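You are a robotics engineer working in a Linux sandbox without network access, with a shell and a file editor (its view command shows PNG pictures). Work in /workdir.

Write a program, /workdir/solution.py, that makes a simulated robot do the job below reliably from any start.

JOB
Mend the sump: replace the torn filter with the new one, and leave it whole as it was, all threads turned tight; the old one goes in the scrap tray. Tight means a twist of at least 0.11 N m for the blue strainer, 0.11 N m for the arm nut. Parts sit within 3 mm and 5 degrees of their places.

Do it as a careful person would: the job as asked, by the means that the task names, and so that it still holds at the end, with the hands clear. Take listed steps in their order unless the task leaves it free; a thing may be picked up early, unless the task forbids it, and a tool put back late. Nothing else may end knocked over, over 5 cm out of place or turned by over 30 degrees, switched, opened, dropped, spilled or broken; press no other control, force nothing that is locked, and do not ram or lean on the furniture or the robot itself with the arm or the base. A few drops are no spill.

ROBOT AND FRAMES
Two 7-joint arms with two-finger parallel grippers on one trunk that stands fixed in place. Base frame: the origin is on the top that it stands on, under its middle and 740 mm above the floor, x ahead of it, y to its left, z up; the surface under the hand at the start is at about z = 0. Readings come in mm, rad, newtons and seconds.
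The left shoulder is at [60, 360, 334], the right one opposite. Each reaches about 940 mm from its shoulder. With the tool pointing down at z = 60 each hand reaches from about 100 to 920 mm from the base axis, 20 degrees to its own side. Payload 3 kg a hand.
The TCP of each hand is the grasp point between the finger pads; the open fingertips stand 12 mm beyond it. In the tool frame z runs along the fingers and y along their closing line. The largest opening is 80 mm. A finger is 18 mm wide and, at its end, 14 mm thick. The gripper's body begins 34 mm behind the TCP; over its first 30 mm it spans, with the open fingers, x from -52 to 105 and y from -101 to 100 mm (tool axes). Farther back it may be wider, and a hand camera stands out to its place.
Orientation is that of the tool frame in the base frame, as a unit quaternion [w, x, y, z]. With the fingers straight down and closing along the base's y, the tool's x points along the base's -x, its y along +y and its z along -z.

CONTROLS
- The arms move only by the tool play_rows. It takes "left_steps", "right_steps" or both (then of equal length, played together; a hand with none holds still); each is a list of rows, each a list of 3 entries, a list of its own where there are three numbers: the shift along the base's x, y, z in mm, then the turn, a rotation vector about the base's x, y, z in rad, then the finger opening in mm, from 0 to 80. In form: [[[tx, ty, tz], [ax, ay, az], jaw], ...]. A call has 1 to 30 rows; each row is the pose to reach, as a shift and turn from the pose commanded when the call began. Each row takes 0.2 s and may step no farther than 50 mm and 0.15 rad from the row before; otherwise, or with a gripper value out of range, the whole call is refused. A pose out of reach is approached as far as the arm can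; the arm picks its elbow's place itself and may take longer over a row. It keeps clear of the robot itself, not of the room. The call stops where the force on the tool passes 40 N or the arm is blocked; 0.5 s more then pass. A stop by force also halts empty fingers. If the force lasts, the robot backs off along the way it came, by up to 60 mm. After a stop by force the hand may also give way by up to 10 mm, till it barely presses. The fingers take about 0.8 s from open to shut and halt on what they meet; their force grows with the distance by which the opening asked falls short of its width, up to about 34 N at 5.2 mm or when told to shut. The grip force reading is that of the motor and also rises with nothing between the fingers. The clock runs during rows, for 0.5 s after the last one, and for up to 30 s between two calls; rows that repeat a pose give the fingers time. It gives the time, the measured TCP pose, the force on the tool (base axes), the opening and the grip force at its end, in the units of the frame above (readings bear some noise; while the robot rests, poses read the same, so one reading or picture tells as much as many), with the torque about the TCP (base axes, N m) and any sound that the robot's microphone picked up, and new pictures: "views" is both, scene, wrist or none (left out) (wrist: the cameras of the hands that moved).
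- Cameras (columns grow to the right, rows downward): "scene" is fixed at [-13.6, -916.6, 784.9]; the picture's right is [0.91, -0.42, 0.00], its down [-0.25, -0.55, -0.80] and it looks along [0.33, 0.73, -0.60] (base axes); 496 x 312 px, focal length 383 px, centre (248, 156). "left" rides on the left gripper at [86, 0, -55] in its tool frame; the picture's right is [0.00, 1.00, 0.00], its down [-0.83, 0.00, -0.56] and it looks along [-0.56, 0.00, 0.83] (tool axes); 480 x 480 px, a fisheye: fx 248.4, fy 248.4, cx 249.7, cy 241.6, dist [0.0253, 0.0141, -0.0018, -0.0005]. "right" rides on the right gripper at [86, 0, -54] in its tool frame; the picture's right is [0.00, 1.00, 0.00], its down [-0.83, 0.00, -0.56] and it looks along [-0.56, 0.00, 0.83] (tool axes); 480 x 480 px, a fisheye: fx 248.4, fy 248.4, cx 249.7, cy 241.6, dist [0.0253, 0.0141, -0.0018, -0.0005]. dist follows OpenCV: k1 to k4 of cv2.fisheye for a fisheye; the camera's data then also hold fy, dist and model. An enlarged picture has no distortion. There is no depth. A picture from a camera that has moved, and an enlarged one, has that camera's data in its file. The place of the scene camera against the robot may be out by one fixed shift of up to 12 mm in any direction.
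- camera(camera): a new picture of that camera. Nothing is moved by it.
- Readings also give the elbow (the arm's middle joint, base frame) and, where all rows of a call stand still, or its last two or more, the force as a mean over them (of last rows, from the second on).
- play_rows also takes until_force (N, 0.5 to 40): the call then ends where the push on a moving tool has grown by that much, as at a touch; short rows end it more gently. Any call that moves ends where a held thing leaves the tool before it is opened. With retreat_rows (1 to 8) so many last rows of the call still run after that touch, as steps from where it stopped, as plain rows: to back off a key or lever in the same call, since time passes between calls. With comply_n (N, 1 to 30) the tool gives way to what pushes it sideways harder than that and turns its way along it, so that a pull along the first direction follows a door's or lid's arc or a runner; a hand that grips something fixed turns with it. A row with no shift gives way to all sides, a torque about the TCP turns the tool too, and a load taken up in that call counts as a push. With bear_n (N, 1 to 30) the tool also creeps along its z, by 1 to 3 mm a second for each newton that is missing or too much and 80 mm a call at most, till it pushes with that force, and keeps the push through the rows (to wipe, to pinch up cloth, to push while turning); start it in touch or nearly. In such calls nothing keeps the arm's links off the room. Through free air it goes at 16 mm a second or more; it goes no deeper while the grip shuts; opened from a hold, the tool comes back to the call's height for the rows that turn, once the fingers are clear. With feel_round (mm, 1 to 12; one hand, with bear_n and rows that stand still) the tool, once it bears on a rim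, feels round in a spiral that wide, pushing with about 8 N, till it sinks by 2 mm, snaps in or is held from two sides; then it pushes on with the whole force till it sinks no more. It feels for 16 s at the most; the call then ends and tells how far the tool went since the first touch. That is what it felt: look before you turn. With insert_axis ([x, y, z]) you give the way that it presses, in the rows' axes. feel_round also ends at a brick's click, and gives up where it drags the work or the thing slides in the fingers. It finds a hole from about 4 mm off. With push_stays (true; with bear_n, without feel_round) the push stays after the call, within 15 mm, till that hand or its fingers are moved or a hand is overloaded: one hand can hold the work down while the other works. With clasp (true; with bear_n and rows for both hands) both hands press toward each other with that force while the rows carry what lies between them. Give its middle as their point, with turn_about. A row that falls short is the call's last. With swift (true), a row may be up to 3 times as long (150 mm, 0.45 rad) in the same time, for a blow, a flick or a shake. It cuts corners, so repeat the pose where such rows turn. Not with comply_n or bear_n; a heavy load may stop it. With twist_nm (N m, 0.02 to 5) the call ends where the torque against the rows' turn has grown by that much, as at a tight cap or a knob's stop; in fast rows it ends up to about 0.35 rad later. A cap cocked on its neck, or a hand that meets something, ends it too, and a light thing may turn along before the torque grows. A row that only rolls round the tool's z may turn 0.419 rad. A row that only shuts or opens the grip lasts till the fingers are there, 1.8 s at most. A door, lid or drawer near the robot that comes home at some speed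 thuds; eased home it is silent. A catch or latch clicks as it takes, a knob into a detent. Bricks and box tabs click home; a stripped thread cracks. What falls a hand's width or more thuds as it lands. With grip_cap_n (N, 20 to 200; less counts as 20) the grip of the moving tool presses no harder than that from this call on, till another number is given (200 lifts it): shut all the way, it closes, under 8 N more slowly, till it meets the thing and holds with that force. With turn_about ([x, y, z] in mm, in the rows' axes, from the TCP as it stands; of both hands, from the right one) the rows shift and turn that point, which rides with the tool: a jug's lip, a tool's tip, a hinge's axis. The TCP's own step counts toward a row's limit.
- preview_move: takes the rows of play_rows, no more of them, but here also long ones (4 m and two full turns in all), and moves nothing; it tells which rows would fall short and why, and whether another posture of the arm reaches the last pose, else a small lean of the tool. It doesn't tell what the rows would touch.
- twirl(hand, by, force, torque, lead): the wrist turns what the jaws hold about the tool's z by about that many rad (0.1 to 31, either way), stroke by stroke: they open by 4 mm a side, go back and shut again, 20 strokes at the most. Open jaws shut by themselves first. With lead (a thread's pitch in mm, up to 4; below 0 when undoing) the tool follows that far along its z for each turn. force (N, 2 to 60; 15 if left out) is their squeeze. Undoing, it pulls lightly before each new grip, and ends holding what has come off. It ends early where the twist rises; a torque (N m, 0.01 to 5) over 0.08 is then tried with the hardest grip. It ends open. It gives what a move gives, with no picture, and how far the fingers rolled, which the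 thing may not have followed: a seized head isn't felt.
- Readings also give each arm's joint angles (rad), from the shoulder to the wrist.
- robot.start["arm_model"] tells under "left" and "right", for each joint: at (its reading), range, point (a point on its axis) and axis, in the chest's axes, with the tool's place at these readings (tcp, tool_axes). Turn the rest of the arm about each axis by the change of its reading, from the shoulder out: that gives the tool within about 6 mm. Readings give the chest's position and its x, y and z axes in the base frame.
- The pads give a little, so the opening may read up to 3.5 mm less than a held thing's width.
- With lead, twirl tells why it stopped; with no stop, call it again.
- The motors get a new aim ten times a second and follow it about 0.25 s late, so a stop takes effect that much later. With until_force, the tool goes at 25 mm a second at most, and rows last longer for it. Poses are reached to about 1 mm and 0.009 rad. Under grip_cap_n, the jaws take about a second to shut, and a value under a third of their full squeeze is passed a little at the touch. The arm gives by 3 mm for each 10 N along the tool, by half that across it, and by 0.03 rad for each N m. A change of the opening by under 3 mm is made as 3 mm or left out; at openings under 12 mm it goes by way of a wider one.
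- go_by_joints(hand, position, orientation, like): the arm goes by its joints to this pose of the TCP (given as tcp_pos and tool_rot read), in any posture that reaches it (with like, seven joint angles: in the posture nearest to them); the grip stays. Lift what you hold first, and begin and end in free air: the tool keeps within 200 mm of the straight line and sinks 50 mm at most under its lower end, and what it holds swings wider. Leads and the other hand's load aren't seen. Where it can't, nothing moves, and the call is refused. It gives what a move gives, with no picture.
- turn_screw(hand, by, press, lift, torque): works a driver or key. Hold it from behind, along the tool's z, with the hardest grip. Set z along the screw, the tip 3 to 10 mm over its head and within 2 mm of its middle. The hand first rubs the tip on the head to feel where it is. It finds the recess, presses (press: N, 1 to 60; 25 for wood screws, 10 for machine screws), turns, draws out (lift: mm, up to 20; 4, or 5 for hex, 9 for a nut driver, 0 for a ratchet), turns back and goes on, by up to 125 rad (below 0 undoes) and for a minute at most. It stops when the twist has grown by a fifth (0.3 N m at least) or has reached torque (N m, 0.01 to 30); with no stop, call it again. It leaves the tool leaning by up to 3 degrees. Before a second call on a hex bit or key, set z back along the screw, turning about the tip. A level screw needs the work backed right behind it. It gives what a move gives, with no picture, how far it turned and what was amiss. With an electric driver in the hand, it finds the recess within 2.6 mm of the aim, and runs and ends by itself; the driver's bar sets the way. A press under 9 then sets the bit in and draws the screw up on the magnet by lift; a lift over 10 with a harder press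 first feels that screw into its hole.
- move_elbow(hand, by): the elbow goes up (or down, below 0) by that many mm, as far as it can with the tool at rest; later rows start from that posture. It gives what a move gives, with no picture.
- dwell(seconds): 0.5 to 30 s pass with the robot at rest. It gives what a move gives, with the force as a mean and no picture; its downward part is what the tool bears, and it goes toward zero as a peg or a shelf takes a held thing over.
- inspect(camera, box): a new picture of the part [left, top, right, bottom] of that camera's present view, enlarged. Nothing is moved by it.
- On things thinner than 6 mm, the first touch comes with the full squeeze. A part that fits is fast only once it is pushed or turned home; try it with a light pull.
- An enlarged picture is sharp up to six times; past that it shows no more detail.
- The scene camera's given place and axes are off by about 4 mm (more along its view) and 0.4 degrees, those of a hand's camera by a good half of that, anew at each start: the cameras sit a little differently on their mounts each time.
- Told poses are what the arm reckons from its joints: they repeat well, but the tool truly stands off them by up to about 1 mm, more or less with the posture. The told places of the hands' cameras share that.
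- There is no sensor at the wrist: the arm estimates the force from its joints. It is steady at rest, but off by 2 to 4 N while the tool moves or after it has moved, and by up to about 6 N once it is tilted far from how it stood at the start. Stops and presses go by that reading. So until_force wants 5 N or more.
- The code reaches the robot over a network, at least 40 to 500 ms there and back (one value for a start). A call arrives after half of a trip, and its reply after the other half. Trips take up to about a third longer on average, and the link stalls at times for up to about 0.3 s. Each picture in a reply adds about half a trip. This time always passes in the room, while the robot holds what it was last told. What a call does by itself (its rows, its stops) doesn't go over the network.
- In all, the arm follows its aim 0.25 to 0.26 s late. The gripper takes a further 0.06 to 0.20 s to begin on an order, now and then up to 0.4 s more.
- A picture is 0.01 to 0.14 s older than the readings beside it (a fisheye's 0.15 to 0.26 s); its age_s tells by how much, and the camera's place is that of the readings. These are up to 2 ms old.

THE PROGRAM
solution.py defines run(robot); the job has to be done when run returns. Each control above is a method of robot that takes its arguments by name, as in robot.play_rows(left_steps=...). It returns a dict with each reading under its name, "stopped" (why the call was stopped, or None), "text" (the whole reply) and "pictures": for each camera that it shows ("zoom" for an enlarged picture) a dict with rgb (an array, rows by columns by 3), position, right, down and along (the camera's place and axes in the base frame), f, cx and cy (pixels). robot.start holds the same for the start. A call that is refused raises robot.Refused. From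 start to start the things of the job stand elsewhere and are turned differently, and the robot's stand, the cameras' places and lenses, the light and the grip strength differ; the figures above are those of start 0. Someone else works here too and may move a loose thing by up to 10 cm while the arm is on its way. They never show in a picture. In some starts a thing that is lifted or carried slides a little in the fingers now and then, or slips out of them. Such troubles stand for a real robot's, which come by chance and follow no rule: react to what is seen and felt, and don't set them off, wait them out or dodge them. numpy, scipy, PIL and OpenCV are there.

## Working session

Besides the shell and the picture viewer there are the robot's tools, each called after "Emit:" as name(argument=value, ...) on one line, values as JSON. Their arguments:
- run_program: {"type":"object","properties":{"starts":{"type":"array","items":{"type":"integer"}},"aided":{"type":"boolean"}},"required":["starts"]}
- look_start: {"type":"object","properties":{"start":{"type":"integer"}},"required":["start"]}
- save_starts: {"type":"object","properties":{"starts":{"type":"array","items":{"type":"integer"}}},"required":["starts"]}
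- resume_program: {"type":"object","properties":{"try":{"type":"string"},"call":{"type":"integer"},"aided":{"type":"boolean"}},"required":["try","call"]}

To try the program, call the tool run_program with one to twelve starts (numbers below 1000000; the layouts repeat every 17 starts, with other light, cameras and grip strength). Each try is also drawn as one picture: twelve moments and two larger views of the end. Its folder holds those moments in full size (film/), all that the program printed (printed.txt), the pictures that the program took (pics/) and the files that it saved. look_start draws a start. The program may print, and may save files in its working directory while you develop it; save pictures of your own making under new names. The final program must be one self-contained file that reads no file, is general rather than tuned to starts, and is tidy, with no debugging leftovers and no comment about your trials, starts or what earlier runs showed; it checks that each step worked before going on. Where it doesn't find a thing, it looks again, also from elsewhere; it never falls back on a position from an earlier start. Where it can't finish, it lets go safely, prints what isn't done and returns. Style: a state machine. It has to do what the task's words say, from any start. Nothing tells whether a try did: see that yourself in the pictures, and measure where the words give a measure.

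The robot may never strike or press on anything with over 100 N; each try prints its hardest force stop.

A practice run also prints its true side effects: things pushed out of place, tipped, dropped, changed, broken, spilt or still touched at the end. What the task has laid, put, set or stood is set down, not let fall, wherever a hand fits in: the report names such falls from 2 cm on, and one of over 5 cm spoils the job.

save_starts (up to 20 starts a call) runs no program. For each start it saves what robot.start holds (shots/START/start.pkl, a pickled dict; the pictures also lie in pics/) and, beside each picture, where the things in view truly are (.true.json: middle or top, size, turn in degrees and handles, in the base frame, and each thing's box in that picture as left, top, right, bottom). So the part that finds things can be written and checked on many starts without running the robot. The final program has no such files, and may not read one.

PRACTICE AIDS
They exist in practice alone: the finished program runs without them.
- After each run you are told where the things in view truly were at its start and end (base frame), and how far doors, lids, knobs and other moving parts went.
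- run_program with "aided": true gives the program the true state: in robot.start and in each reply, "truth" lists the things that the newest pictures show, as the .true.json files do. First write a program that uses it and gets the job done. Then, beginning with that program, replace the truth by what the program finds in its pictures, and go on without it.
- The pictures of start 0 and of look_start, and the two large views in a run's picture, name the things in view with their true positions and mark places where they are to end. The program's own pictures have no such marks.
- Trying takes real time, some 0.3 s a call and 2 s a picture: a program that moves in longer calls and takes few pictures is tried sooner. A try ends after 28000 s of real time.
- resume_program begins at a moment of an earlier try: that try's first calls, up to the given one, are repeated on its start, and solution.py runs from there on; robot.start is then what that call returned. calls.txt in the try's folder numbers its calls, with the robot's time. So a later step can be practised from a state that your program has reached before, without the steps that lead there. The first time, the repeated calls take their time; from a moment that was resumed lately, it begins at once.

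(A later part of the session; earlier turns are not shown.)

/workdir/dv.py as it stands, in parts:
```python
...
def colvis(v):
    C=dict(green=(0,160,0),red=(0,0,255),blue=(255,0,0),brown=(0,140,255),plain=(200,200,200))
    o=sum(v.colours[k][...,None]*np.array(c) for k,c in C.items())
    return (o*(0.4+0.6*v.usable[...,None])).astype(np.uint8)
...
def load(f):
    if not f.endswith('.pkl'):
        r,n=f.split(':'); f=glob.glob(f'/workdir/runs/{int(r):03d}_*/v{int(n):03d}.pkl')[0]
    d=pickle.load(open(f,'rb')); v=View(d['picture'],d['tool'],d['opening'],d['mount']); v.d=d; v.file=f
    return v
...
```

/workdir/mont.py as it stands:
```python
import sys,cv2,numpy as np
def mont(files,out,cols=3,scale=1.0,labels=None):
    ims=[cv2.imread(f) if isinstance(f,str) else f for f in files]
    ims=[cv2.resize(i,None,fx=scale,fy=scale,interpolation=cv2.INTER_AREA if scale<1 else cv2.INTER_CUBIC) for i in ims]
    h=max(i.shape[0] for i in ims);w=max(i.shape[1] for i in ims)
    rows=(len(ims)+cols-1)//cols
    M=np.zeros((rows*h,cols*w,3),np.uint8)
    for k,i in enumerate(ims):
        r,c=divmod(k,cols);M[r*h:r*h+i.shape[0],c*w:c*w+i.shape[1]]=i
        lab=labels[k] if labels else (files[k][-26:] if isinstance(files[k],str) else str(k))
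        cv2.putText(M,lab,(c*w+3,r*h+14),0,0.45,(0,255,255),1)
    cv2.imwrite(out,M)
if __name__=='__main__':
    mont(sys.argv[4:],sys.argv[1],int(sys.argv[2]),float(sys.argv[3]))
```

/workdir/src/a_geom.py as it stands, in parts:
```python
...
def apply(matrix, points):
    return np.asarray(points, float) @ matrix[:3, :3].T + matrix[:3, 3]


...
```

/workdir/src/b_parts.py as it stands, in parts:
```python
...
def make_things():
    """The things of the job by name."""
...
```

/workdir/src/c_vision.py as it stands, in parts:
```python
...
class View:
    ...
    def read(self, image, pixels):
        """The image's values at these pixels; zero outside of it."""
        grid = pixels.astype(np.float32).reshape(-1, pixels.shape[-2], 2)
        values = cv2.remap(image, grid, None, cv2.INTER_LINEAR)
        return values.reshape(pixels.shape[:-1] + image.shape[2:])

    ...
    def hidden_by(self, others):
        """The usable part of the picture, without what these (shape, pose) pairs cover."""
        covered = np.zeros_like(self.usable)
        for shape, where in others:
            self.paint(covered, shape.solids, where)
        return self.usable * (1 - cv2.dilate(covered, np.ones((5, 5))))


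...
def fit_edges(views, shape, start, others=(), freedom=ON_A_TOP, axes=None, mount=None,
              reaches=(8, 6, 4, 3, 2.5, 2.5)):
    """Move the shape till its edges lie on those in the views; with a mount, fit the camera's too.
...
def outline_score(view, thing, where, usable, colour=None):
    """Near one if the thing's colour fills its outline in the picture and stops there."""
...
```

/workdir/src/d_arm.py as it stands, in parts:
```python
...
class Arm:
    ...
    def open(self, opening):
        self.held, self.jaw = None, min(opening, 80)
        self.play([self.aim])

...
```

```bash
cd /workdir; cat lg.sh; echo ---42; ./lg.sh 025_start42 40 56 230 | sed 's/ J \[[^]]*\]//'; echo; grep -h shut_on runs/025_start*/log.txt runs/024_start*/log.txt | grep -o " o [0-9.]*" | sort | uniq -c | sort -k3 -n | awk '{printf "%s:%s ", $3, $1}'
```

```text
#!/bin/bash
# lg.sh run from to [width]
awk -v a=$2 -v b=$3 '{n=substr($0,2,index($0,"]")-2); split(n,p," "); if ($0 ~ /^\[/) cur=p[1]+0; if (cur>=a && cur<=b) print}' /workdir/runs/$1*/log.txt | sed -e "s/the commanded pose now lies on the row's line, as far along as the tool got//; s/the force on the tool changed by as much as was asked/FORCE/; s/stopped in row/row/; s/ (left hand)//; s/ (right hand)//; s/'until_force'/uf/; s/, /,/g; s/   */ /g" | cut -c1-${4:-190}
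---42
[ 40 66.1] follow l 2 (480.0 360.3 449.7 y-0.1 l0.2) F [-1.09,0.19,-0.48] Tz 0.3 o 80.0 
[ 41 68.3] swing l 0 (424.7 568.4 449.6 y29.9 l0.1) F [-0.7,0.9,0.2] Tz 0.14 o 80.0 
[ 42 72.5] swing r 0 (479.7 -359.4 449.7 y-0.1 l0.0) F [-1.7,-0.3,-0.4] Tz -0.11 o 80.0 
[ 44 79.6] follow r 30 (337.7 -51.1 227.9 y-125.1 l0.2) F [0.5,-1.7,-0.6] Tz -0.06 o 51.0 
[ 45 82.0] follow r 7 (316.2 -4.5 194.6 y-89.5 l0.3) F [0.11,-0.79,-1.09] Tz 0.03 o 51.0 
[ 46 83.1] follow r 2 (315.6 -4.9 176.4 y-89.5 l0.2) F [-0.3,-0.3,0.7] Tz 0.08 o 51.0 
[ 47 86.0] feel r 11 {uf: 7.0} (315.6 -4.8 149.5 y-89.5 l0.2) F [-1.1,-0.4,-0.1] Tz -0.01 o 51.0 
[ 48 87.7] shut_on r 2 (315.7 -4.9 149.5 y-89.6 l0.2) F [-1.16,-0.41,-0.14] Tz -0.01 o 0.0 
[ 48 87.7] PRINT Trouble: the fingers didn't get hold of the arm nut.
[ 48 87.7] STATE RECOVER 
[ 49 90.9] feel r 12 {uf: 12} (316.1 -4.4 181.3 y-89.6 l0.1) F [-3.0,-0.3,-2.3] Tz -0.06 o 0.0 
[ 49 90.9] STATE TAKE_OFF arm nut
[ 49 90.9] plan [arm nut:(320.3 -94.6 135.0 y-0.1 l0.0),None,False] -> [<right (320.3 -94.6 149.5 y90.5 l0.0) 0.00>,None] 0.0s
[ 51 92.5] follow r 3 (316.4 -4.9 194.5 y-89.5 l0.3) F [-1.77,0.34,-0.87] Tz -0.19 o 50.7 
[ 52 93.7] follow r 2 (316.5 -4.5 176.8 y-89.5 l0.3) F [-2.1,-0.4,0.3] Tz -0.06 o 50.7 
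[ 53 96.6] feel r 11 {uf: 7.0} (315.6 -4.7 149.3 y-89.5 l0.3) F [-0.1,1.7,1.6] Tz -0.17 o 50.7 
[ 54 98.3] shut_on r 2 (315.9 -4.8 149.4 y-89.5 l0.3) F [-0.05,1.71,1.62] Tz -0.17 o 0.0 
[ 54 98.3] PRINT Trouble: the fingers didn't get hold of the arm nut.
[ 54 98.3] STATE RECOVER 
[ 55 101.5] feel r 12 {uf: 12} (315.7 -4.9 181.2 y-89.5 l0.3) F [-1.7,0.9,-2.0] Tz -0.12 o 0.0 
[ 55 101.5] STATE TAKE_OFF arm nut
[ 55 101.5] plan [arm nut:(320.3 -94.6 135.0 y-0.1 l0.0),None,False] -> [<right (320.3 -94.6 149.5 y90.5 l0.0) 0.00>,None] 0.0s

0.0:11 28.8:1 29.4:26 29.5:22 29.6:1 29.7:9 29.8:2 29.9:5 30.0:36 30.1:9 30.2:21 30.4:27 30.5:7 30.6:6 30.7:29 30.8:25 30.9:11 31.0:6 31.1:13 31.2:46 31.3:24 32.2:3 32.3:31 32.4:30 32.5:26 32.6:4 33.3:1 39.8:10 39.9:6 40.0:9 45.4:1 45.6:1 45.8:1 45.9:1 46.0:2 46.1:3 46.2:2 46.4:2 46.5:5 46.7:1 46.8:2 46.9:2 47.1:2 47.2:6 47.3:7 47.5:2 47.6:3 47.7:1 47.8:1 47.9:1 48.0:5 49.5:4 49.6:7 49.7:10 49.8:6 
```

```bash
cd /workdir && echo ---32; ./lg.sh 025_start32 208 232 230 | sed 's/ J \[[^]]*\]//'; ./lg.sh 025_start32 305 322 230 | sed 's/ J \[[^]]*\]//'; cat t2.py dv.py
```

```text
---32
[208 403.9] feel r 10 {uf: 7.0} (367.1 -51.0 88.0 y90.0 l0.1) F [0.1,0.3,-0.8] Tz 0.04 o 70.0 
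[209 405.5] shut_on r 2 (368.7 -51.0 88.0 y89.9 l0.3) F [3.14,-0.42,-0.64] Tz -0.18 o 49.6 
[210 410.8] feel r 22 {uf: 20} (366.8 -50.9 169.6 y89.8 l0.2) F [0.6,0.6,-3.6] Tz -0.18 o 49.6 
[210 410.8] fetch [steel screen:None] -> right 0.3s
[210 410.8] spot [steel screen:None,(0.0 0.0 0.0 y-90.0 l0.0),[<right None inf>],[366.8 -50.9 169.5],[[370. 170. 0.]]] -> (570.0 -430.0 0.0 y-90.0 l0.0) 0.2s
[212 418.2] follow r 29 (567.1 -429.8 90.5 y0.1 l0.3) F [-0.77,0.97,-0.42] Tz 0.18 o 49.6 
[213 418.2] photo check_grip<set_down<put_aside steel screen believed (570.1 -429.7 73.0 y-89.9 l0.3) TRUE [568.0,-430.0,81.0] y-180.0 t0 [70.0,92.0]
[213 418.2] seen_in_hand [.,right] -> [(569.4 -431.8 74.2 y-89.7 l0.3),0.85] 0.0s
[214 423.6] feel r 22 {uf: 7.0} (567.3 -430.1 20.1 y0.1 l0.2) F [0.6,2.3,2.9] Tz 0.07 o 49.6 ["row 19: FORCE; "]
[215 425.0] open r 1 (567.3 -430.2 20.1 y0.1 l0.3) F [0.4,0.85,1.83] Tz -0.08 o 61.5 
[216 426.5] feel r 3 {uf: 5} (567.2 -430.0 15.9 y0.1 l0.3) F [0.2,0.4,1.4] Tz 0.11 o 61.5 
[217 427.8] open r 1 (567.2 -430.0 16.0 y0.1 l0.3) F [0.11,0.4,1.4] Tz 0.11 o 75.5 
[218 431.1] feel r 12 {uf: 12} (567.0 -430.4 48.3 y0.1 l0.2) F [0.3,1.3,-0.7] Tz -0.21 o 75.5 
[220 433.1] follow r 3 (566.8 -429.9 85.9 y0.1 l0.3) F [1.38,1.21,0.16] Tz 0.07 o 75.5 
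[221 433.1] photo sight<set_down<put_aside
[221 433.1] locate [.,steel screen:(569.6 -432.2 0.0 y-89.9 l0.0),[ 569.6 -432.2 0. ],160,[]] -> False 0.2s TRUE [568.0,-430.0,11.0] y-180.0 t0 [0.0,21.0]
[221 433.1] PRINT Trouble: the steel screen isn't where it was.
[221 433.1] STATE RECOVER 
[222 435.2] open r 1 (566.8 -429.9 85.8 y0.1 l0.3) F [2.04,1.34,0.3] Tz 0.09 o 79.6 
[223 438.5] feel r 12 {uf: 12} (566.8 -430.3 117.8 y0.1 l0.2) F [-1.0,1.0,-1.4] Tz -0.14 o 79.6 
[223 438.5] STATE FIND steel screen
[225 441.5] follow r 8 (569.6 -432.4 250.2 y36.8 l0.1) F [0.66,0.3,-1.0] Tz -0.23 o 79.6 
[226 441.5] photo find<work<work
[226 441.5] locate [.,steel screen:(571.8 -426.7 0.0 y-89.8 l0.0),[ 569.6 -432.2 0. ],250,[]] -> True 0.2s TRUE [568.0,-430.0,11.0] y-180.0 t0 [0.0,21.0]
[226 441.5] STATE SCRAP torn filter
[226 441.5] plan [torn filter:(369.6 -9.8 12.0 y-0.2 l0.0),(349.4 -434.2 4.0 y91.3 l0.0),False] -> [<left (369.6 -9.8 64.0 y-90.2 l0.0) 0.00>,<right (349.4 -434.2 54.0 y30.6 l20.0) 0.04>] 0.0s
[228 445.6] follow r 9 (479.4 -359.8 449.8 y-0.1 l0.1) F [1.82,0.68,-0.72] Tz -0.13 o 79.6 
[229 449.8] swing r 0 (-118.2 -740.6 449.9 y-115.1 l0.2) F [1.3,0.0,-0.4] Tz -0.03 o 79.6 
[230 452.0] swing l 0 (480.0 359.3 450.4 y-0.0 l0.3) F [-1.4,-0.6,1.4] Tz -0.04 o 59.2 
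[232 457.7] follow l 21 (369.5 -9.8 109.1 y-90.0 l0.3) F [0.48,0.35,0.73] Tz -0.01 o 68.0 
[305 598.1] photo put_in<work<work
[305 598.1] is_in_seat [.,filter:(369.6 -9.8 12.0 y-0.2 l0.0)] -> True 0.0s TRUE [370.0,-10.0,41.0] y-114.0 t0 [12.0,69.0]
[305 598.1] STATE PUT_IN steel screen
[305 598.1] plan [steel screen:(571.8 -426.7 0.0 y-89.8 l0.0),(369.4 -49.8 70.0 y-0.2 l0.0),True] -> [<right (568.8 -426.7 17.5 y0.2 l0.0) 0.02>,None] 0.0s
[307 604.4] follow l 21 (479.8 359.9 449.7 y-0.3 l0.2) F [0.01,-1.7,1.25] Tz -0.13 o 60.9 
[308 607.0] swing l 0 (424.1 569.6 449.7 y29.7 l0.1) F [-0.3,-1.2,-0.9] Tz -0.06 o 60.9 
[309 611.4] swing r 0 (480.0 -359.8 449.5 y-0.0 l0.1) F [0.1,0.4,-1.5] Tz 0.02 o 74.1 
[311 615.3] follow r 12 (568.7 -426.9 127.1 y-0.1 l0.1) F [0.09,-0.15,-0.5] Tz -0.05 o 70.0 
[312 615.3] photo sight<approach<fetch
[312 615.3] locate [.,steel screen:(571.8 -426.7 0.0 y-89.8 l0.0),[ 571.8 -426.7 0. ],160,[]] -> False 0.1s TRUE [568.0,-430.0,11.0] y-180.0 t0 [0.0,21.0]
[312 615.3] PRINT Trouble: the steel screen isn't where it was.
[312 615.3] STATE RECOVER 
[313 617.3] open r 1 (568.7 -426.8 127.3 y0.5 l0.1) F [0.04,-1.18,-0.61] Tz 0.06 o 79.9 
[314 620.6] feel r 12 {uf: 12} (568.6 -426.4 159.5 y0.5 l0.1) F [0.2,-0.1,-1.3] Tz -0.12 o 79.9 
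[314 620.6] STATE FIND steel screen
[316 623.7] follow r 8 (572.0 -426.9 249.9 y37.6 l0.1) F [0.19,0.97,-1.34] Tz -0.04 o 79.9 
[317 623.7] photo find<work<work
[317 623.7] locate [.,steel screen:(572.0 -426.5 0.0 y-89.8 l0.0),[ 571.8 -426.7 0. ],250,[]] -> True 0.2s TRUE [568.0,-430.0,11.0] y-180.0 t0 [0.0,21.0]
[317 623.7] STATE PUT_IN steel screen
[317 623.7] plan [steel screen:(572.0 -426.5 0.0 y-89.8 l0.0),(369.4 -49.8 70.0 y-0.2 l0.0),True] -> [<right (569.0 -426.5 17.5 y0.2 l0.0) 0.02>,None] 0.0s
[319 627.5] follow r 8 (569.3 -426.7 127.6 y0.2 l0.3) F [0.1,0.77,0.14] Tz 0.04 o 70.0 
[320 627.5] photo sight<approach<fetch
[320 627.5] locate [.,steel screen:(572.0 -426.5 0.0 y-89.8 l0.0),[ 572. -426.5 0. ],160,[]] -> False 0.1s TRUE [568.0,-430.0,11.0] y-180.0 t0 [0.0,21.0]
[320 627.5] PRINT Trouble: the steel screen isn't where it was.
[320 627.5] STATE RECOVER 
[321 629.6] open r 1 (569.2 -426.7 127.6 y0.2 l0.3) F [0.45,0.36,0.34] Tz 0.06 o 79.9 
[322 632.8] feel r 12 {uf: 12} (568.9 -426.8 158.9 y0.2 l0.3) F [-0.4,-0.8,-1.1] Tz -0.1 o 79.9 
[322 632.8] STATE FIND steel screen
from dv import *
ims=[]
for f in sys.argv[1:]:
    v=load(f); print(f,v.d['side'],v.d['held'],{k:(x['centre'],x['yaw'],x.get('tilt')) for k,x in v.d['truth'].items() if k not in('sump leaflet','scrap tray')})
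    im=v.picture['rgb'][:,:,::-1]; im=(np.clip(im/np.percentile(im,98),0,1)**.8*255).astype(np.uint8)
    ims.append(cv2.resize(im,(520,520)))
while len(ims)%3 and len(ims)>3: ims.append(ims[0]*0)
cv2.imwrite('/tmp/m.png',np.vstack([np.hstack(ims[i:i+3]) for i in range(0,len(ims),3)]))
import pickle,glob,json,sys,time
for f in ['a_geom','b_parts','c_vision']: exec(open(f'/workdir/src/{f}.py').read())
from mont import mont
def toolpose(l,h):
    q=l[h+'_tool_rot'];T=np.eye(4);T[:3,:3]=Rotation.from_quat([*q[1:],q[0]]).as_matrix();T[:3,3]=l[h+'_tcp_pos'];return T
def oldview(f,h):
    d=pickle.load(open(f,'rb'));return View(d,toolpose(d['last'],h),d['last'][h+'_opening'],np.eye(4))
def startview(s,h):
    d=pickle.load(open(f'shots/{s}/start.pkl','rb'));return View(d['pictures'][h],toolpose(d,h),80,np.eye(4))
def colvis(v):
    C=dict(green=(0,160,0),red=(0,0,255),blue=(255,0,0),brown=(0,140,255),plain=(200,200,200))
    o=sum(v.colours[k][...,None]*np.array(c) for k,c in C.items())
    return (o*(0.4+0.6*v.usable[...,None])).astype(np.uint8)
def overlay(v,items,others=(),k=2,crop=None):
    im=cv2.resize(v.picture['rgb'][:,:,::-1],None,fx=k,fy=k,interpolation=cv2.INTER_CUBIC)
    im=np.clip(im*(150/np.percentile(im,80)),0,255).astype(np.uint8)
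    allp=[]
    for sh,w in items:
        p,px,n=shown_edges(v,sh,w,[o for o in list(items)+list(others) if o[0] is not sh])
        allp+=list(px)
        for u in (px+.5)*k-.5: cv2.circle(im,tuple(np.round(u*8).astype(int)),6,(0,255,255),-1,cv2.LINE_AA,3)
    if crop and len(allp):
        c=(np.mean([np.min(allp,0),np.max(allp,0)],0)*k).astype(int);x,y=np.clip(c-crop//2,0,480*k-crop);im=im[y:y+crop,x:x+crop]
    return im
def load(f):
    if not f.endswith('.pkl'):
        r,n=f.split(':'); f=glob.glob(f'/workdir/runs/{int(r):03d}_*/v{int(n):03d}.pkl')[0]
    d=pickle.load(open(f,'rb')); v=View(d['picture'],d['tool'],d['opening'],d['mount']); v.d=d; v.file=f
    return v
def truepose(v,name,things):
    t=v.d['truth'].get(name)
    if t is None: return None
    th=things[name]
    return flat(t['centre'][0],t['centre'][1],t['foot_top_z'][0],t['yaw']+(0 if name=='scrap tray' else 90))
def zoom(v,items,others=(),k=5,size=620,centre=None,mark=True):
    allp=[]
    for sh,w in items:
        p,px,n=shown_edges(v,sh,w,[o for o in list(items)+list(others) if o[0] is not sh]); allp+=list(px)
    c=np.mean([np.min(allp,0),np.max(allp,0)],0) if centre is None else np.array(centre,float)
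    M=np.array([[k,0,size/2-k*c[0]],[0,k,size/2-k*c[1]]],float)
    im=cv2.warpAffine(v.picture['rgb'][:,:,::-1],M,(size,size),flags=cv2.INTER_CUBIC)
    im=(np.clip(im/max(np.percentile(im,97),1),0,1)**0.75*255).astype(np.uint8)
    if mark:
        for u in np.array(allp)@M[:,:2].T+M[:,2]: cv2.circle(im,tuple(np.round(u*8).astype(int)),8,(0,255,255),-1,cv2.LINE_AA,3)
    return im
```

```bash
cd /workdir && ./lg.sh 025_start42 1 40 230 | sed 's/ J \[[^]]*\]//' | grep -v follow | head -50; grep -h "fit_sump" runs/025_start*/log.txt | grep -v "\[\[\.\]," | cut -c1-200; python3 t2.py runs/025_start32/v221.pkl runs/025_start32/v312.pkl runs/025_start32/v317.pkl runs/025_start37/v273.pkl runs/025_start36/v510.pkl runs/025_start40/v213.pkl | cut -c1-200
```

```text
[ 3 7.2] swing l 0 (423.3 570.5 450.0 y29.9 l0.3) F [0.7,0.2,-0.1] Tz 0.21 o 80.0 
[ 6 8.8] photo survey<work<work
[ 9 12.7] photo measure_sump<survey<work
[ 12 16.4] photo measure_sump<survey<work
[ 15 20.0] photo measure_sump<survey<work
[ 18 23.6] photo measure_sump<survey<work
[ 18 23.6] fit_sump [[.,.,.,.],(315.5 -48.8 0.0 y0.0 l0.0)] -> [(316.5 -49.5 0.0 y-0.0 l0.0),0.54,(-0.5 -0.5 -4.8 y0.3 l0.8)] 0.4s
[ 18 23.6] fit_sump [[.,.,.,.],(315.5 -48.8 0.0 y-180.0 l0.0)] -> [(316.2 -49.7 0.0 y-180.0 l0.0),0.56,(-0.5 2.2 -5.0 y0.4 l0.5)] 0.4s
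[ 18 23.6] locate [.,filter:(261.1 -238.5 -0.0 y9.1 l0.0),[ 261.1 -238.5 -0. ],130,[]] -> False 0.0s TRUE [266.0,-239.0,29.0] y58.0 t0 [0.0,57.0]
[ 18 23.6] locate [.,scrap tray:(402.6 -422.6 -0.0 y111.7 l0.0),[ 402.6 -422.6 -0. ],130,[]] -> False 0.0s TRUE [404.0,-423.0,14.0] y-67.0 t0 [0.0,28.0]
[ 21 35.6] swing r 0 (-117.7 -740.7 450.4 y-115.1 l0.1) F [0.6,0.4,-1.2] Tz -0.06 o 80.0 
[ 22 37.4] swing l 0 (480.3 359.7 449.8 y0.2 l0.2) F [0.7,-0.2,-0.6] Tz 0.09 o 80.0 
[ 25 41.5] photo survey<work<work
[ 28 45.6] photo measure_sump<survey<work
[ 31 49.2] photo measure_sump<survey<work
[ 34 52.8] photo measure_sump<survey<work
[ 37 56.6] photo measure_sump<survey<work
[ 37 56.6] fit_sump [[.,.,.,.],(316.2 -49.7 0.0 y-180.0 l0.0)] -> [(320.5 -49.5 0.0 y179.9 l0.0),0.75,(1.7 -1.8 -0.7 y0.0 l0.2)] 0.4s
[ 37 56.6] fit_sump [[.,.,.,.],(316.2 -49.7 0.0 y0.0 l0.0)] -> [(320.4 -49.6 0.0 y-0.1 l0.0),0.90,(1.8 -3.7 -1.3 y0.0 l0.5)] 0.4s
[ 37 56.6] spot [filter:(261.1 -238.5 -0.0 y9.1 l0.0),(0.0 0.0 0.0 y-0.0 l0.0),[<right None inf>,<left None inf>],[320.4 -49.6 0. ]] -> (510.0 -90.0 0.0 y-0.0 l0.0) 0.0s
[ 37 56.6] STATE TAKE_OFF arm nut
[ 37 56.6] plan [arm nut:(320.3 -94.6 135.0 y-0.1 l0.0),None,False] -> [<right (320.3 -94.6 149.5 y90.5 l0.0) 0.00>,None] 0.0s
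[ 18   28.4]   fit_sump [[., ., ., .], (364.6 -50.2 0.0 y179.9 l0.0)] -> [(368.1 -49.7 0.0 y179.8 l0.0), 0.44, (-1.4 6.5 -2.0 y0.2 l1.4)] 0.4s
[ 18   28.4]   fit_sump [[., ., ., .], (364.6 -50.2 0.0 y-0.1 l0.0)] -> [(366.8 -47.9 0.0 y-0.0 l0.0), 0.50, (-1.4 -0.6 -3.0 y0.4 l0.9)] 0.4s
[ 37   63.7]   fit_sump [[., ., ., .], (366.8 -47.9 0.0 y-0.0 l0.0)] -> [(369.4 -49.8 0.0 y-0.2 l0.0), 0.88, (1.7 -0.7 6.0 y-0.1 l0.2)] 0.4s
[ 37   63.7]   fit_sump [[., ., ., .], (366.8 -47.9 0.0 y180.0 l0.0)] -> [(366.9 -46.8 0.0 y179.5 l0.0), 0.61, (-0.3 -2.0 -1.6 y0.2 l0.9)] 0.4s
[ 18   28.4]   fit_sump [[., ., ., .], (319.8 -51.3 -0.0 y0.1 l0.0)] -> [(320.3 -50.9 -0.0 y0.0 l0.0), 0.89, (1.4 2.9 -0.1 y-0.1 l0.1)] 0.4s
[ 18   28.4]   fit_sump [[., ., ., .], (319.8 -51.3 -0.0 y-179.9 l0.0)] -> [(320.3 -50.8 -0.0 y-180.0 l0.0), 0.76, (1.3 2.3 -0.4 y-0.1 l0.2)] 0.4s
[ 37   65.5]   fit_sump [[., ., ., .], (320.3 -50.9 -0.0 y0.0 l0.0)] -> [(320.0 -49.9 -0.0 y0.2 l0.0), 0.91, (0.4 0.3 -0.8 y0.1 l0.3)] 0.4s
[ 37   65.5]   fit_sump [[., ., ., .], (320.3 -50.9 -0.0 y-180.0 l0.0)] -> [(320.0 -49.9 -0.0 y-179.8 l0.0), 0.78, (0.2 0.4 -0.9 y0.1 l0.3)] 0.4s
[ 18   21.0]   fit_sump [[., ., ., .], (321.1 -50.9 0.0 y-0.3 l0.0)] -> [(320.5 -49.6 0.0 y-0.1 l0.0), 0.86, (2.1 -2.8 0.8 y-0.1 l0.4)] 0.4s
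[ 18   21.0]   fit_sump [[., ., ., .], (321.1 -50.9 0.0 y179.7 l0.0)] -> [(320.6 -49.5 0.0 y179.9 l0.0), 0.73, (2.3 -1.5 1.2 y-0.1 l0.1)] 0.4s
[ 37   50.9]   fit_sump [[., ., ., .], (320.5 -49.6 0.0 y-0.1 l0.0)] -> [(320.4 -49.6 0.0 y-0.0 l0.0), 0.90, (-0.1 -0.2 -0.5 y0.1 l0.4)] 0.4s
[ 37   50.9]   fit_sump [[., ., ., .], (320.5 -49.6 0.0 y179.9 l0.0)] -> [(320.5 -49.6 0.0 y179.9 l0.0), 0.77, (-0.0 1.1 -0.1 y0.1 l0.2)] 0.4s
[ 18   23.5]   fit_sump [[., ., ., .], (372.9 -105.0 0.0 y-0.3 l0.0)] -> [(371.0 -99.4 0.0 y-0.1 l0.0), 0.90, (3.5 -1.3 0.0 y0.1 l0.3)] 0.4s
[ 18   23.5]   fit_sump [[., ., ., .], (372.9 -105.0 0.0 y179.7 l0.0)] -> [(371.2 -100.8 -0.0 y179.9 l0.0), 0.65, (2.4 -2.7 -0.2 y0.2 l0.6)] 0.4s
[ 37   55.1]   fit_sump [[., ., ., .], (371.0 -99.4 0.0 y-0.1 l0.0)] -> [(370.0 -99.6 0.0 y0.1 l0.0), 0.88, (-0.1 -1.2 -0.8 y0.0 l0.3)] 0.4s
[ 37   55.1]   fit_sump [[., ., ., .], (371.0 -99.4 0.0 y179.9 l0.0)] -> [(370.2 -99.5 0.0 y-179.9 l0.0), 0.75, (0.3 0.9 -0.0 y-0.0 l0.2)] 0.4s
[ 18   23.0]   fit_sump [[., ., ., .], (369.0 -101.3 0.0 y-0.0 l0.0)] -> [(369.7 -100.7 0.0 y-0.0 l0.0), 0.85, (2.1 -1.7 1.3 y-0.2 l0.4)] 0.4s
[ 18   23.0]   fit_sump [[., ., ., .], (369.0 -101.3 0.0 y180.0 l0.0)] -> [(369.6 -100.7 0.0 y180.0 l0.0), 0.70, (2.5 -1.4 1.3 y-0.2 l0.4)] 0.4s
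[ 37   53.8]   fit_sump [[., ., ., .], (369.7 -100.7 0.0 y-0.0 l0.0)] -> [(369.8 -100.4 0.0 y-0.0 l0.0), 0.89, (-0.4 -1.0 -1.1 y0.1 l0.5)] 0.4s
[ 37   53.8]   fit_sump [[., ., ., .], (369.7 -100.7 0.0 y180.0 l0.0)] -> [(369.8 -100.4 0.0 y179.9 l0.0), 0.73, (-0.9 -0.1 -0.8 y0.2 l0.4)] 0.4s
[ 18   21.7]   fit_sump [[., ., ., .], (366.7 -147.9 0.0 y-0.2 l0.0)] -> [(369.9 -149.2 0.0 y-0.2 l0.0), 0.89, (-1.2 1.8 2.2 y0.0 l0.1)] 0.4s
[ 18   21.7]   fit_sump [[., ., ., .], (366.7 -147.9 0.0 y179.8 l0.0)] -> [(367.1 -149.0 0.0 y179.9 l0.0), 0.60, (1.3 2.6 -6.6 y-0.3 l0.5)] 0.4s
[ 37   51.6]   fit_sump [[., ., ., .], (369.9 -149.2 0.0 y-0.2 l0.0)] -> [(369.6 -150.3 0.0 y-0.4 l0.0), 0.90, (1.5 -1.6 1.6 y-0.0 l0.6)] 0.4s
[ 37   51.6]   fit_sump [[., ., ., .], (369.9 -149.2 0.0 y179.8 l0.0)] -> [(369.7 -150.2 0.0 y179.6 l0.0), 0.76, (1.2 0.4 2.3 y0.0 l0.2)] 0.4s
[ 18   22.0]   fit_sump [[., ., ., .], (319.0 -45.9 0.0 y-0.2 l0.0)] -> [(319.4 -50.5 0.0 y0.1 l0.0), 0.87, (-2.6 -2.5 1.8 y-0.0 l0.3)] 0.5s
[ 18   22.0]   fit_sump [[., ., ., .], (319.0 -45.9 0.0 y179.8 l0.0)] -> [(319.6 -46.8 0.0 y-179.8 l0.0), 0.55, (1.9 -2.6 -3.9 y-0.6 l1.2)] 0.5s
[ 37   52.5]   fit_sump [[., ., ., .], (319.4 -50.5 0.0 y0.1 l0.0)] -> [(320.0 -49.6 0.0 y0.2 l0.0), 0.91, (-2.9 -3.7 3.1 y0.2 l0.3)] 0.4s
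[ 37   52.5]   fit_sump [[., ., ., .], (319.4 -50.5 0.0 y-179.9 l0.0)] -> [(320.0 -49.4 0.0 y-179.7 l0.0), 0.59, (2.0 -0.4 -1.8 y-0.6 l0.8)] 0.4s
[ 18   22.4]   fit_sump [[., ., ., .], (319.4 -51.4 0.0 y-0.3 l0.0)] -> [(319.7 -48.8 0.0 y-0.2 l0.0), 0.90, (1.4 -0.7 0.8 y0.1 l0.3)] 0.5s
[ 18   22.4]   fit_sump [[., ., ., .], (319.4 -51.4 0.0 y179.7 l0.0)] -> [(319.9 -48.7 0.0 y179.7 l0.0), 0.75, (0.6 -0.1 0.9 y0.2 l0.3)] 0.5s
[ 37   54.0]   fit_sump [[., ., ., .], (319.7 -48.8 0.0 y-0.2 l0.0)] -> [(319.3 -50.0 0.0 y0.0 l0.0), 0.92, (-1.8 0.7 -1.8 y0.1 l0.2)] 0.4s
[ 37   54.0]   fit_sump [[., ., ., .], (319.7 -48.8 0.0 y179.8 l0.0)] -> [(319.3 -49.9 0.0 y-180.0 l0.0), 0.76, (-1.8 1.3 -1.7 y0.1 l0.1)] 0.4s
[ 18   23.7]   fit_sump [[., ., ., .], (318.8 -49.1 0.0 y-0.4 l0.0)] -> [(319.4 -49.8 0.0 y0.1 l0.0), 0.89, (-1.0 -1.8 0.1 y0.0 l0.5)] 0.4s
[ 18   23.7]   fit_sump [[., ., ., .], (318.8 -49.1 0.0 y179.6 l0.0)] -> [(319.4 -49.6 0.0 y-179.9 l0.0), 0.76, (-0.4 -1.9 0.0 y-0.0 l0.5)] 0.4s
[ 37   55.8]   fit_sump [[., ., ., .], (319.4 -49.8 0.0 y0.1 l0.0)] -> [(320.4 -50.8 0.0 y0.2 l0.0), 0.89, (-0.2 -2.0 -1.0 y0.2 l0.4)] 0.4s
[ 37   55.8]   fit_sump [[., ., ., .], (319.4 -49.8 0.0 y-179.9 l0.0)] -> [(320.4 -50.8 0.0 y-179.8 l0.0), 0.78, (-0.3 -0.4 -0.6 y0.2 l0.3)] 0.4s
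[ 18   22.2]   fit_sump [[., ., ., .], (368.6 -203.4 -0.0 y0.1 l0.0)] -> [(369.6 -200.7 -0.0 y0.1 l0.0), 0.89, (-0.5 -2.5 -0.2 y0.1 l0.3)] 0.4s
[ 18   22.2]   fit_sump [[., ., ., .], (368.6 -203.4 -0.0 y-179.9 l0.0)] -> [(369.6 -200.6 -0.0 y-179.9 l0.0), 0.77, (-0.2 -0.9 0.3 y0.1 l0.1)] 0.4s
[ 37   52.0]   fit_sump [[., ., ., .], (369.6 -200.7 -0.0 y0.1 l0.0)] -> [(370.0 -200.1 -0.0 y0.0 l0.0), 0.89, (0.7 -0.8 4.1 y0.1 l0.3)] 0.4s
[ 37   52.0]   fit_sump [[., ., ., .], (369.6 -200.7 -0.0 y-179.9 l0.0)] -> [(369.9 -200.1 0.0 y180.0 l0.0), 0.74, (0.6 -0.1 4.2 y0.1 l0.2)] 0.4s
[ 18   23.6]   fit_sump [[., ., ., .], (315.5 -48.8 0.0 y0.0 l0.0)] -> [(316.5 -49.5 0.0 y-0.0 l0.0), 0.54, (-0.5 -0.5 -4.8 y0.3 l0.8)] 0.4s
[ 18   23.6]   fit_sump [[., ., ., .], (315.5 -48.8 0.0 y-180.0 l0.0)] -> [(316.2 -49.7 0.0 y-180.0 l0.0), 0.56, (-0.5 2.2 -5.0 y0.4 l0.5)] 0.4s
[ 37   56.6]   fit_sump [[., ., ., .], (316.2 -49.7 0.0 y-180.0 l0.0)] -> [(320.5 -49.5 0.0 y179.9 l0.0), 0.75, (1.7 -1.8 -0.7 y0.0 l0.2)] 0.4s
[ 37   56.6]   fit_sump [[., ., ., .], (316.2 -49.7 0.0 y0.0 l0.0)] -> [(320.4 -49.6 0.0 y-0.1 l0.0), 0.90, (1.8 -3.7 -1.3 y0.0 l0.5)] 0.4s
[ 18   20.5]   fit_sump [[., ., ., .], (324.1 -53.7 -0.0 y-0.3 l0.0)] -> [(320.3 -49.9 -0.0 y-0.3 l0.0), 0.89, (-0.9 -0.6 -6.7 y0.0 l0.4)] 0.5s
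[ 18   20.5]   fit_sump [[., ., ., .], (324.1 -53.7 -0.0 y179.7 l0.0)] -> [(320.4 -49.8 -0.0 y179.7 l0.0), 0.74, (-0.4 1.6 -6.0 y0.0 l0.0)] 0.4s
[ 37   50.0]   fit_sump [[., ., ., .], (320.3 -49.9 -0.0 y-0.3 l0.0)] -> [(320.0 -49.8 -0.0 y-0.1 l0.0), 0.85, (0.1 -0.7 -0.8 y0.2 l0.5)] 0.4s
[ 37   50.0]   fit_sump [[., ., ., .], (320.3 -49.9 -0.0 y179.7 l0.0)] -> [(320.1 -49.8 -0.0 y179.9 l0.0), 0.71, (-0.4 0.2 -0.4 y0.3 l0.5)] 0.4s
runs/025_start32/v221.pkl right None {'filter': ([164.0, -166.0, 29.0], -148.0, 0), 'steel screen': ([568.0, -430.0, 11.0], -180.0, 0), 'spray arm': ([408.0, -270.0, 11.0], 180.0, 0), 'blue strainer':
runs/025_start32/v312.pkl right None {'filter': ([370.0, -10.0, 41.0], -114.0, 0), 'steel screen': ([568.0, -430.0, 11.0], -180.0, 0), 'spray arm': ([408.0, -270.0, 11.0], 180.0, 0), 'blue strainer': 
runs/025_start32/v317.pkl right None {'filter': ([370.0, -10.0, 41.0], -114.0, 0), 'steel screen': ([568.0, -430.0, 11.0], -180.0, 0), 'spray arm': ([408.0, -270.0, 11.0], 180.0, 0), 'blue strainer': 
runs/025_start37/v273.pkl left None {'filter': ([245.0, -350.0, 29.0], 87.0, 0), 'steel screen': ([369.0, -529.0, 11.0], 120.0, 0), 'spray arm': ([270.0, 90.0, 11.0], -120.0, 0), 'blue strainer': ([53
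runs/025_start36/v510.pkl right None {'filter': ([371.0, -61.0, 41.0], -63.0, 0), 'steel screen': ([370.0, -101.0, 81.0], -90.0, 0), 'spray arm': ([370.0, -144.0, 123.0], -90.0, 0), 'blue strainer': (
runs/025_start40/v213.pkl left None {'filter': ([254.0, -283.0, 29.0], -134.0, 0), 'steel screen': ([320.0, -50.0, 81.0], -90.0, 0), 'spray arm': ([571.0, -390.0, 11.0], -90.0, 0), 'blue strainer': ([
```

View /tmp/m.png

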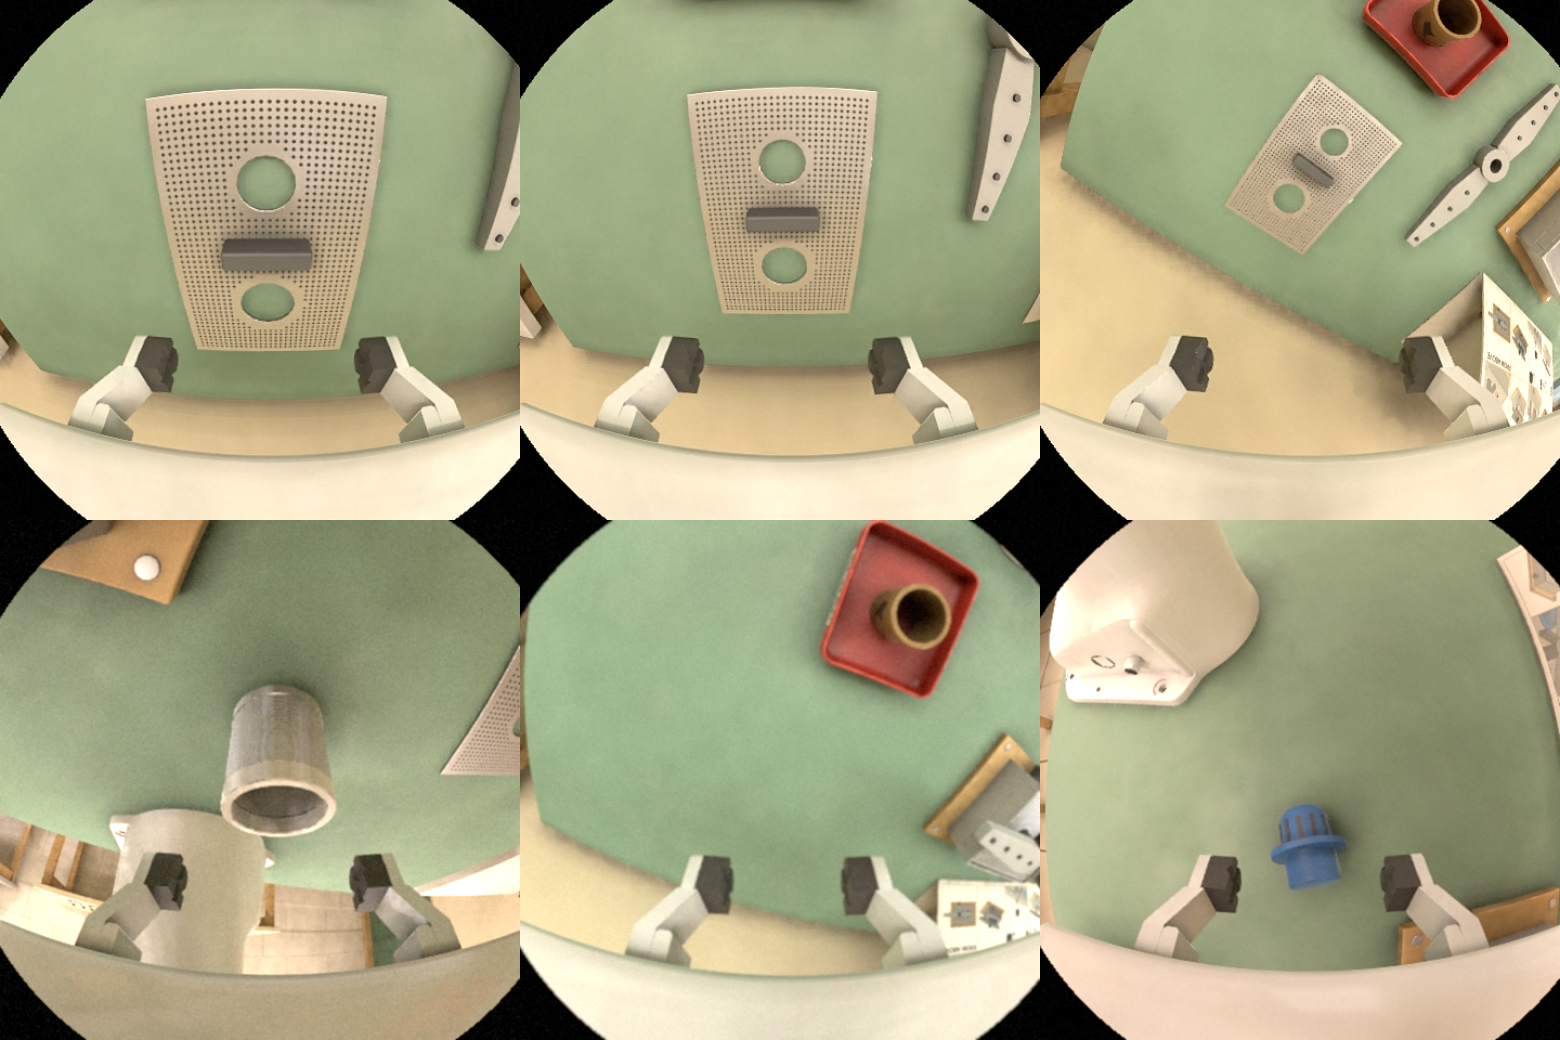

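```bash
cd /workdir && cat > ev_sight.py <<'E'
from dv import *
T=make_things()
def others_of(v,name):
    o=[(T[k].shape,p) for k,p in v.d['poses'].items() if p is not None and k!=name]
    if v.d['held']: o.append((T[v.d['held']].shape,v.tool@v.d['grip']))
    return o
def which(v):
    s=v.d['state']; c=v.d['callers']
    n=s.split(' ',1)[1].strip()
    if c[1]=='scrap': return 'scrap tray'
    if c[1]=='check': return None
    return n or None
if __name__=='__main__':
  rows=[]
  for f in sorted(sum([glob.glob(f'runs/{r}_*/v*.pkl') for r in sys.argv[1:]],[])):
    d=pickle.load(open(f,'rb'))
    if d['callers'][0]!='sight': continue
    v=load(f)
    for n in ([which(v)] if which(v) else ['scrap tray','torn filter']):
        p=v.d['poses'][n]
        if p is None: continue
        th=T[n]; o=others_of(v,n); us=v.hidden_by([x for x in o if x[0] is not T['scrap tray'].shape])
        w,sh,_=fit_edges([v],th.shape,p,o); ol=outline_score(v,th,w,us); br=outline_score(v,th,w,us,'brown')
        t=v.d['truth'].get(n); e=apply(w,th.middle)[:2]-t['centre'][:2] if t else [99,99]
        rows.append((n,f[5:],sh,ol,br,np.hypot(*e),v.tool[2,3],t and t.get('tilt')))
  for n in T:
    r=[x for x in rows if x[0]==n]
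    if not r: continue
    a=np.array([x[2:6] for x in r]); print(n,len(r),'share',np.percentile(a[:,0],[0,10,50]).round(2),'outline',np.percentile(a[:,1],[0,10,50]).round(2),'brown',np.percentile(a[:,2],[0,50,100]).round(2),'err',np.percentile(a[:,3],[50,90,100]).round(1))
    for x in r:
        if x[2]<.55 or x[3]<.62 or x[5]>3.5: print('    ',x[1],'share %.2f outline %.2f brown %.2f err %.1f z %.0f'%x[2:7],x[7])
E
python3 ev_sight.py 024 025
python3 - <<'E'
import sys; sys.argv=['x']
exec(open('/workdir/ev_sight.py').read().split("if __name__")[0])
ims=[]
for f in ['025_start32/v221','025_start32/v312','025_start37/v273','025_start36/v510','025_start40/v213','025_start42/v009']:
    ims.append(cv2.resize(colvis(load(f'runs/{f}.pkl')),(520,520)))
cv2.imwrite('/tmp/m.png',np.vstack([np.hstack(ims[i:i+3]) for i in range(0,len(ims),3)]))
E
```

```text
arm nut 39 share [0.   0.75 0.83] outline [0.   0.81 0.9 ] brown [0. 0. 0.] err [ 0.7  1.3 59. ]
     025_start32/v144.pkl share 0.67 outline 0.65 brown 0.00 err 5.1 z 86 0
     025_start41/v473.pkl share 0.00 outline 0.00 brown 0.00 err 59.0 z 124 0
spray arm 35 share [0.52 0.79 0.83] outline [0.62 0.66 0.79] brown [0. 0. 0.] err [1.  1.8 3.3]
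     025_start32/v163.pkl share 0.52 outline 0.72 brown 0.00 err 3.3 z 86 0
     025_start38/v161.pkl share 0.77 outline 0.62 brown 0.00 err 1.9 z 86 0
blue strainer 49 share [0.13 0.44 0.77] outline [-0.11  0.66  0.94] brown [0. 0. 0.] err [ 1.2  6.7 47.3]
     025_start40/v352.pkl share 0.51 outline 0.81 brown 0.00 err 6.7 z 155 67
     025_start40/v355.pkl share 0.42 outline 0.86 brown 0.00 err 7.1 z 86 67
     025_start40/v363.pkl share 0.13 outline -0.11 brown 0.00 err 47.3 z 155 113
     025_start40/v371.pkl share 0.47 outline 0.73 brown 0.00 err 4.4 z 157 113
     025_start40/v374.pkl share 0.40 outline 0.66 brown 0.00 err 6.7 z 88 113
     025_start40/v382.pkl share 0.50 outline 0.73 brown 0.00 err 3.6 z 157 113
     025_start40/v385.pkl share 0.48 outline 0.61 brown 0.00 err 3.3 z 89 113
     025_start40/v393.pkl share 0.38 outline 0.65 brown 0.00 err 6.9 z 157 113
     025_start40/v401.pkl share 0.51 outline 0.71 brown 0.00 err 4.4 z 154 113
     025_start40/v404.pkl share 0.54 outline 0.56 brown 0.00 err 4.9 z 86 113
     025_start40/v414.pkl share 0.39 outline 0.45 brown 0.00 err 8.3 z 154 113
     025_start40/v417.pkl share 0.45 outline 0.74 brown 0.00 err 5.6 z 86 113
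steel screen 43 share [0.47 0.64 0.93] outline [0.29 0.55 0.68] brown [0. 0. 0.] err [1.2 3.  3.6]
     024_start23/v220.pkl share 0.98 outline 0.60 brown 0.00 err 1.3 z 86 0
     024_start23/v303.pkl share 0.95 outline 0.56 brown 0.00 err 1.1 z 86 0
     025_start32/v221.pkl share 0.47 outline 0.29 brown 0.00 err 3.6 z 86 0
     025_start32/v312.pkl share 0.55 outline 0.52 brown 0.00 err 2.9 z 127 0
     025_start32/v320.pkl share 0.63 outline 0.54 brown 0.00 err 3.0 z 128 0
     025_start32/v328.pkl share 0.64 outline 0.55 brown 0.00 err 3.1 z 127 0
     025_start32/v336.pkl share 0.62 outline 0.55 brown 0.00 err 3.2 z 128 0
     025_start32/v344.pkl share 0.65 outline 0.54 brown 0.00 err 3.0 z 128 0
     025_start35/v224.pkl share 0.88 outline 0.60 brown 0.00 err 1.7 z 86 0
     025_start35/v334.pkl share 0.90 outline 0.56 brown 0.00 err 1.9 z 86 0
     025_start38/v226.pkl share 0.91 outline 0.59 brown 0.00 err 1.4 z 86 0
     025_start38/v313.pkl share 0.93 outline 0.56 brown 0.00 err 1.6 z 86 0
     025_start40/v246.pkl share 0.96 outline 0.59 brown 0.00 err 0.9 z 86 0
torn filter 80 share [0.   0.67 0.9 ] outline [0.   0.8  0.87] brown [0.   0.7  0.89] err [  0.7   1.6 140. ]
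     025_start32/v254.pkl share 0.94 outline 0.85 brown 0.40 err 4.7 z 160 0
     025_start32/v257.pkl share 0.77 outline 0.83 brown 0.54 err 4.7 z 90 0
     025_start32/v276.pkl share 0.77 outline 0.68 brown 0.66 err 4.1 z 114 0
     025_start38/v258.pkl share 0.52 outline 0.94 brown 0.80 err 0.6 z 92 0
     025_start40/v213.pkl share 0.00 outline 0.00 brown 0.00 err 140.0 z 100 None
     025_start41/v250.pkl share 0.53 outline 0.95 brown 0.75 err 0.5 z 92 0
filter 55 share [0.62 0.71 0.88] outline [0.31 0.54 0.85] brown [0. 0. 0.] err [0.9 1.5 5.9]
     025_start35/v286.pkl share 0.72 outline 0.61 brown 0.00 err 0.8 z 90 0
     025_start37/v273.pkl share 0.81 outline 0.46 brown 0.00 err 0.3 z 90 0
     025_start37/v284.pkl share 0.71 outline 0.47 brown 0.00 err 0.2 z 90 0
     025_start37/v295.pkl share 0.81 outline 0.49 brown 0.00 err 0.3 z 90 0
     025_start37/v306.pkl share 0.80 outline 0.51 brown 0.00 err 0.4 z 90 0
     025_start37/v317.pkl share 0.65 outline 0.58 brown 0.00 err 0.4 z 90 0
     025_start41/v272.pkl share 0.63 outline 0.46 brown 0.00 err 5.9 z 160 0
     025_start43/v280.pkl share 0.62 outline 0.31 brown 0.00 err 5.7 z 160 0
scrap tray 39 share [0.   0.48 0.57] outline [0.   0.7  0.79] brown [0.   0.03 0.07] err [  2.8   4.  140. ]
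     024_start23/v480.pkl share 0.50 outline 0.82 brown 0.01 err 3.9 z 199 0
     024_start23/v481.pkl share 0.50 outline 0.81 brown 0.01 err 3.9 z 199 0
     024_start25/v282.pkl share 0.54 outline 0.74 brown 0.03 err 3.9 z 166 0
     024_start25/v512.pkl share 0.48 outline 0.76 brown 0.02 err 3.9 z 200 0
     024_start25/v513.pkl share 0.47 outline 0.76 brown 0.03 err 3.8 z 200 0
     025_start32/v265.pkl share 0.78 outline 0.64 brown 0.05 err 6.3 z 164 0
     025_start34/v259.pkl share 0.65 outline 0.70 brown 0.00 err 3.7 z 164 0
     025_start35/v516.pkl share 0.49 outline 0.77 brown 0.03 err 4.2 z 200 0
     025_start35/v517.pkl share 0.54 outline 0.78 brown 0.05 err 4.1 z 200 0
     025_start36/v510.pkl share 0.44 outline 0.77 brown 0.02 err 3.0 z 200 0
     025_start36/v516.pkl share 0.49 outline 0.79 brown 0.02 err 2.8 z 200 0
     025_start36/v517.pkl share 0.51 outline 0.79 brown 0.02 err 2.9 z 200 0
     025_start38/v509.pkl share 0.51 outline 0.86 brown 0.04 err 2.0 z 200 0
     025_start38/v510.pkl share 0.54 outline 0.87 brown 0.03 err 2.0 z 200 0
     025_start40/v213.pkl share 0.00 outline 0.00 brown 0.00 err 140.0 z 100 None
     025_start41/v258.pkl share 0.54 outline 0.86 brown 0.03 err 2.6 z 166 0
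     025_start41/v385.pkl share 0.85 outline 0.89 brown 0.00 err 4.0 z 265 0
     025_start41/v567.pkl share 0.54 outline 0.85 brown 0.05 err 1.9 z 200 0
     025_start43/v266.pkl share 0.52 outline 0.75 brown 0.03 err 2.9 z 166 0
     025_start43/v514.pkl share 0.51 outline 0.77 brown 0.02 err 3.3 z 200 0
     025_start43/v515.pkl share 0.51 outline 0.79 brown 0.01 err 3.3 z 200 0
```

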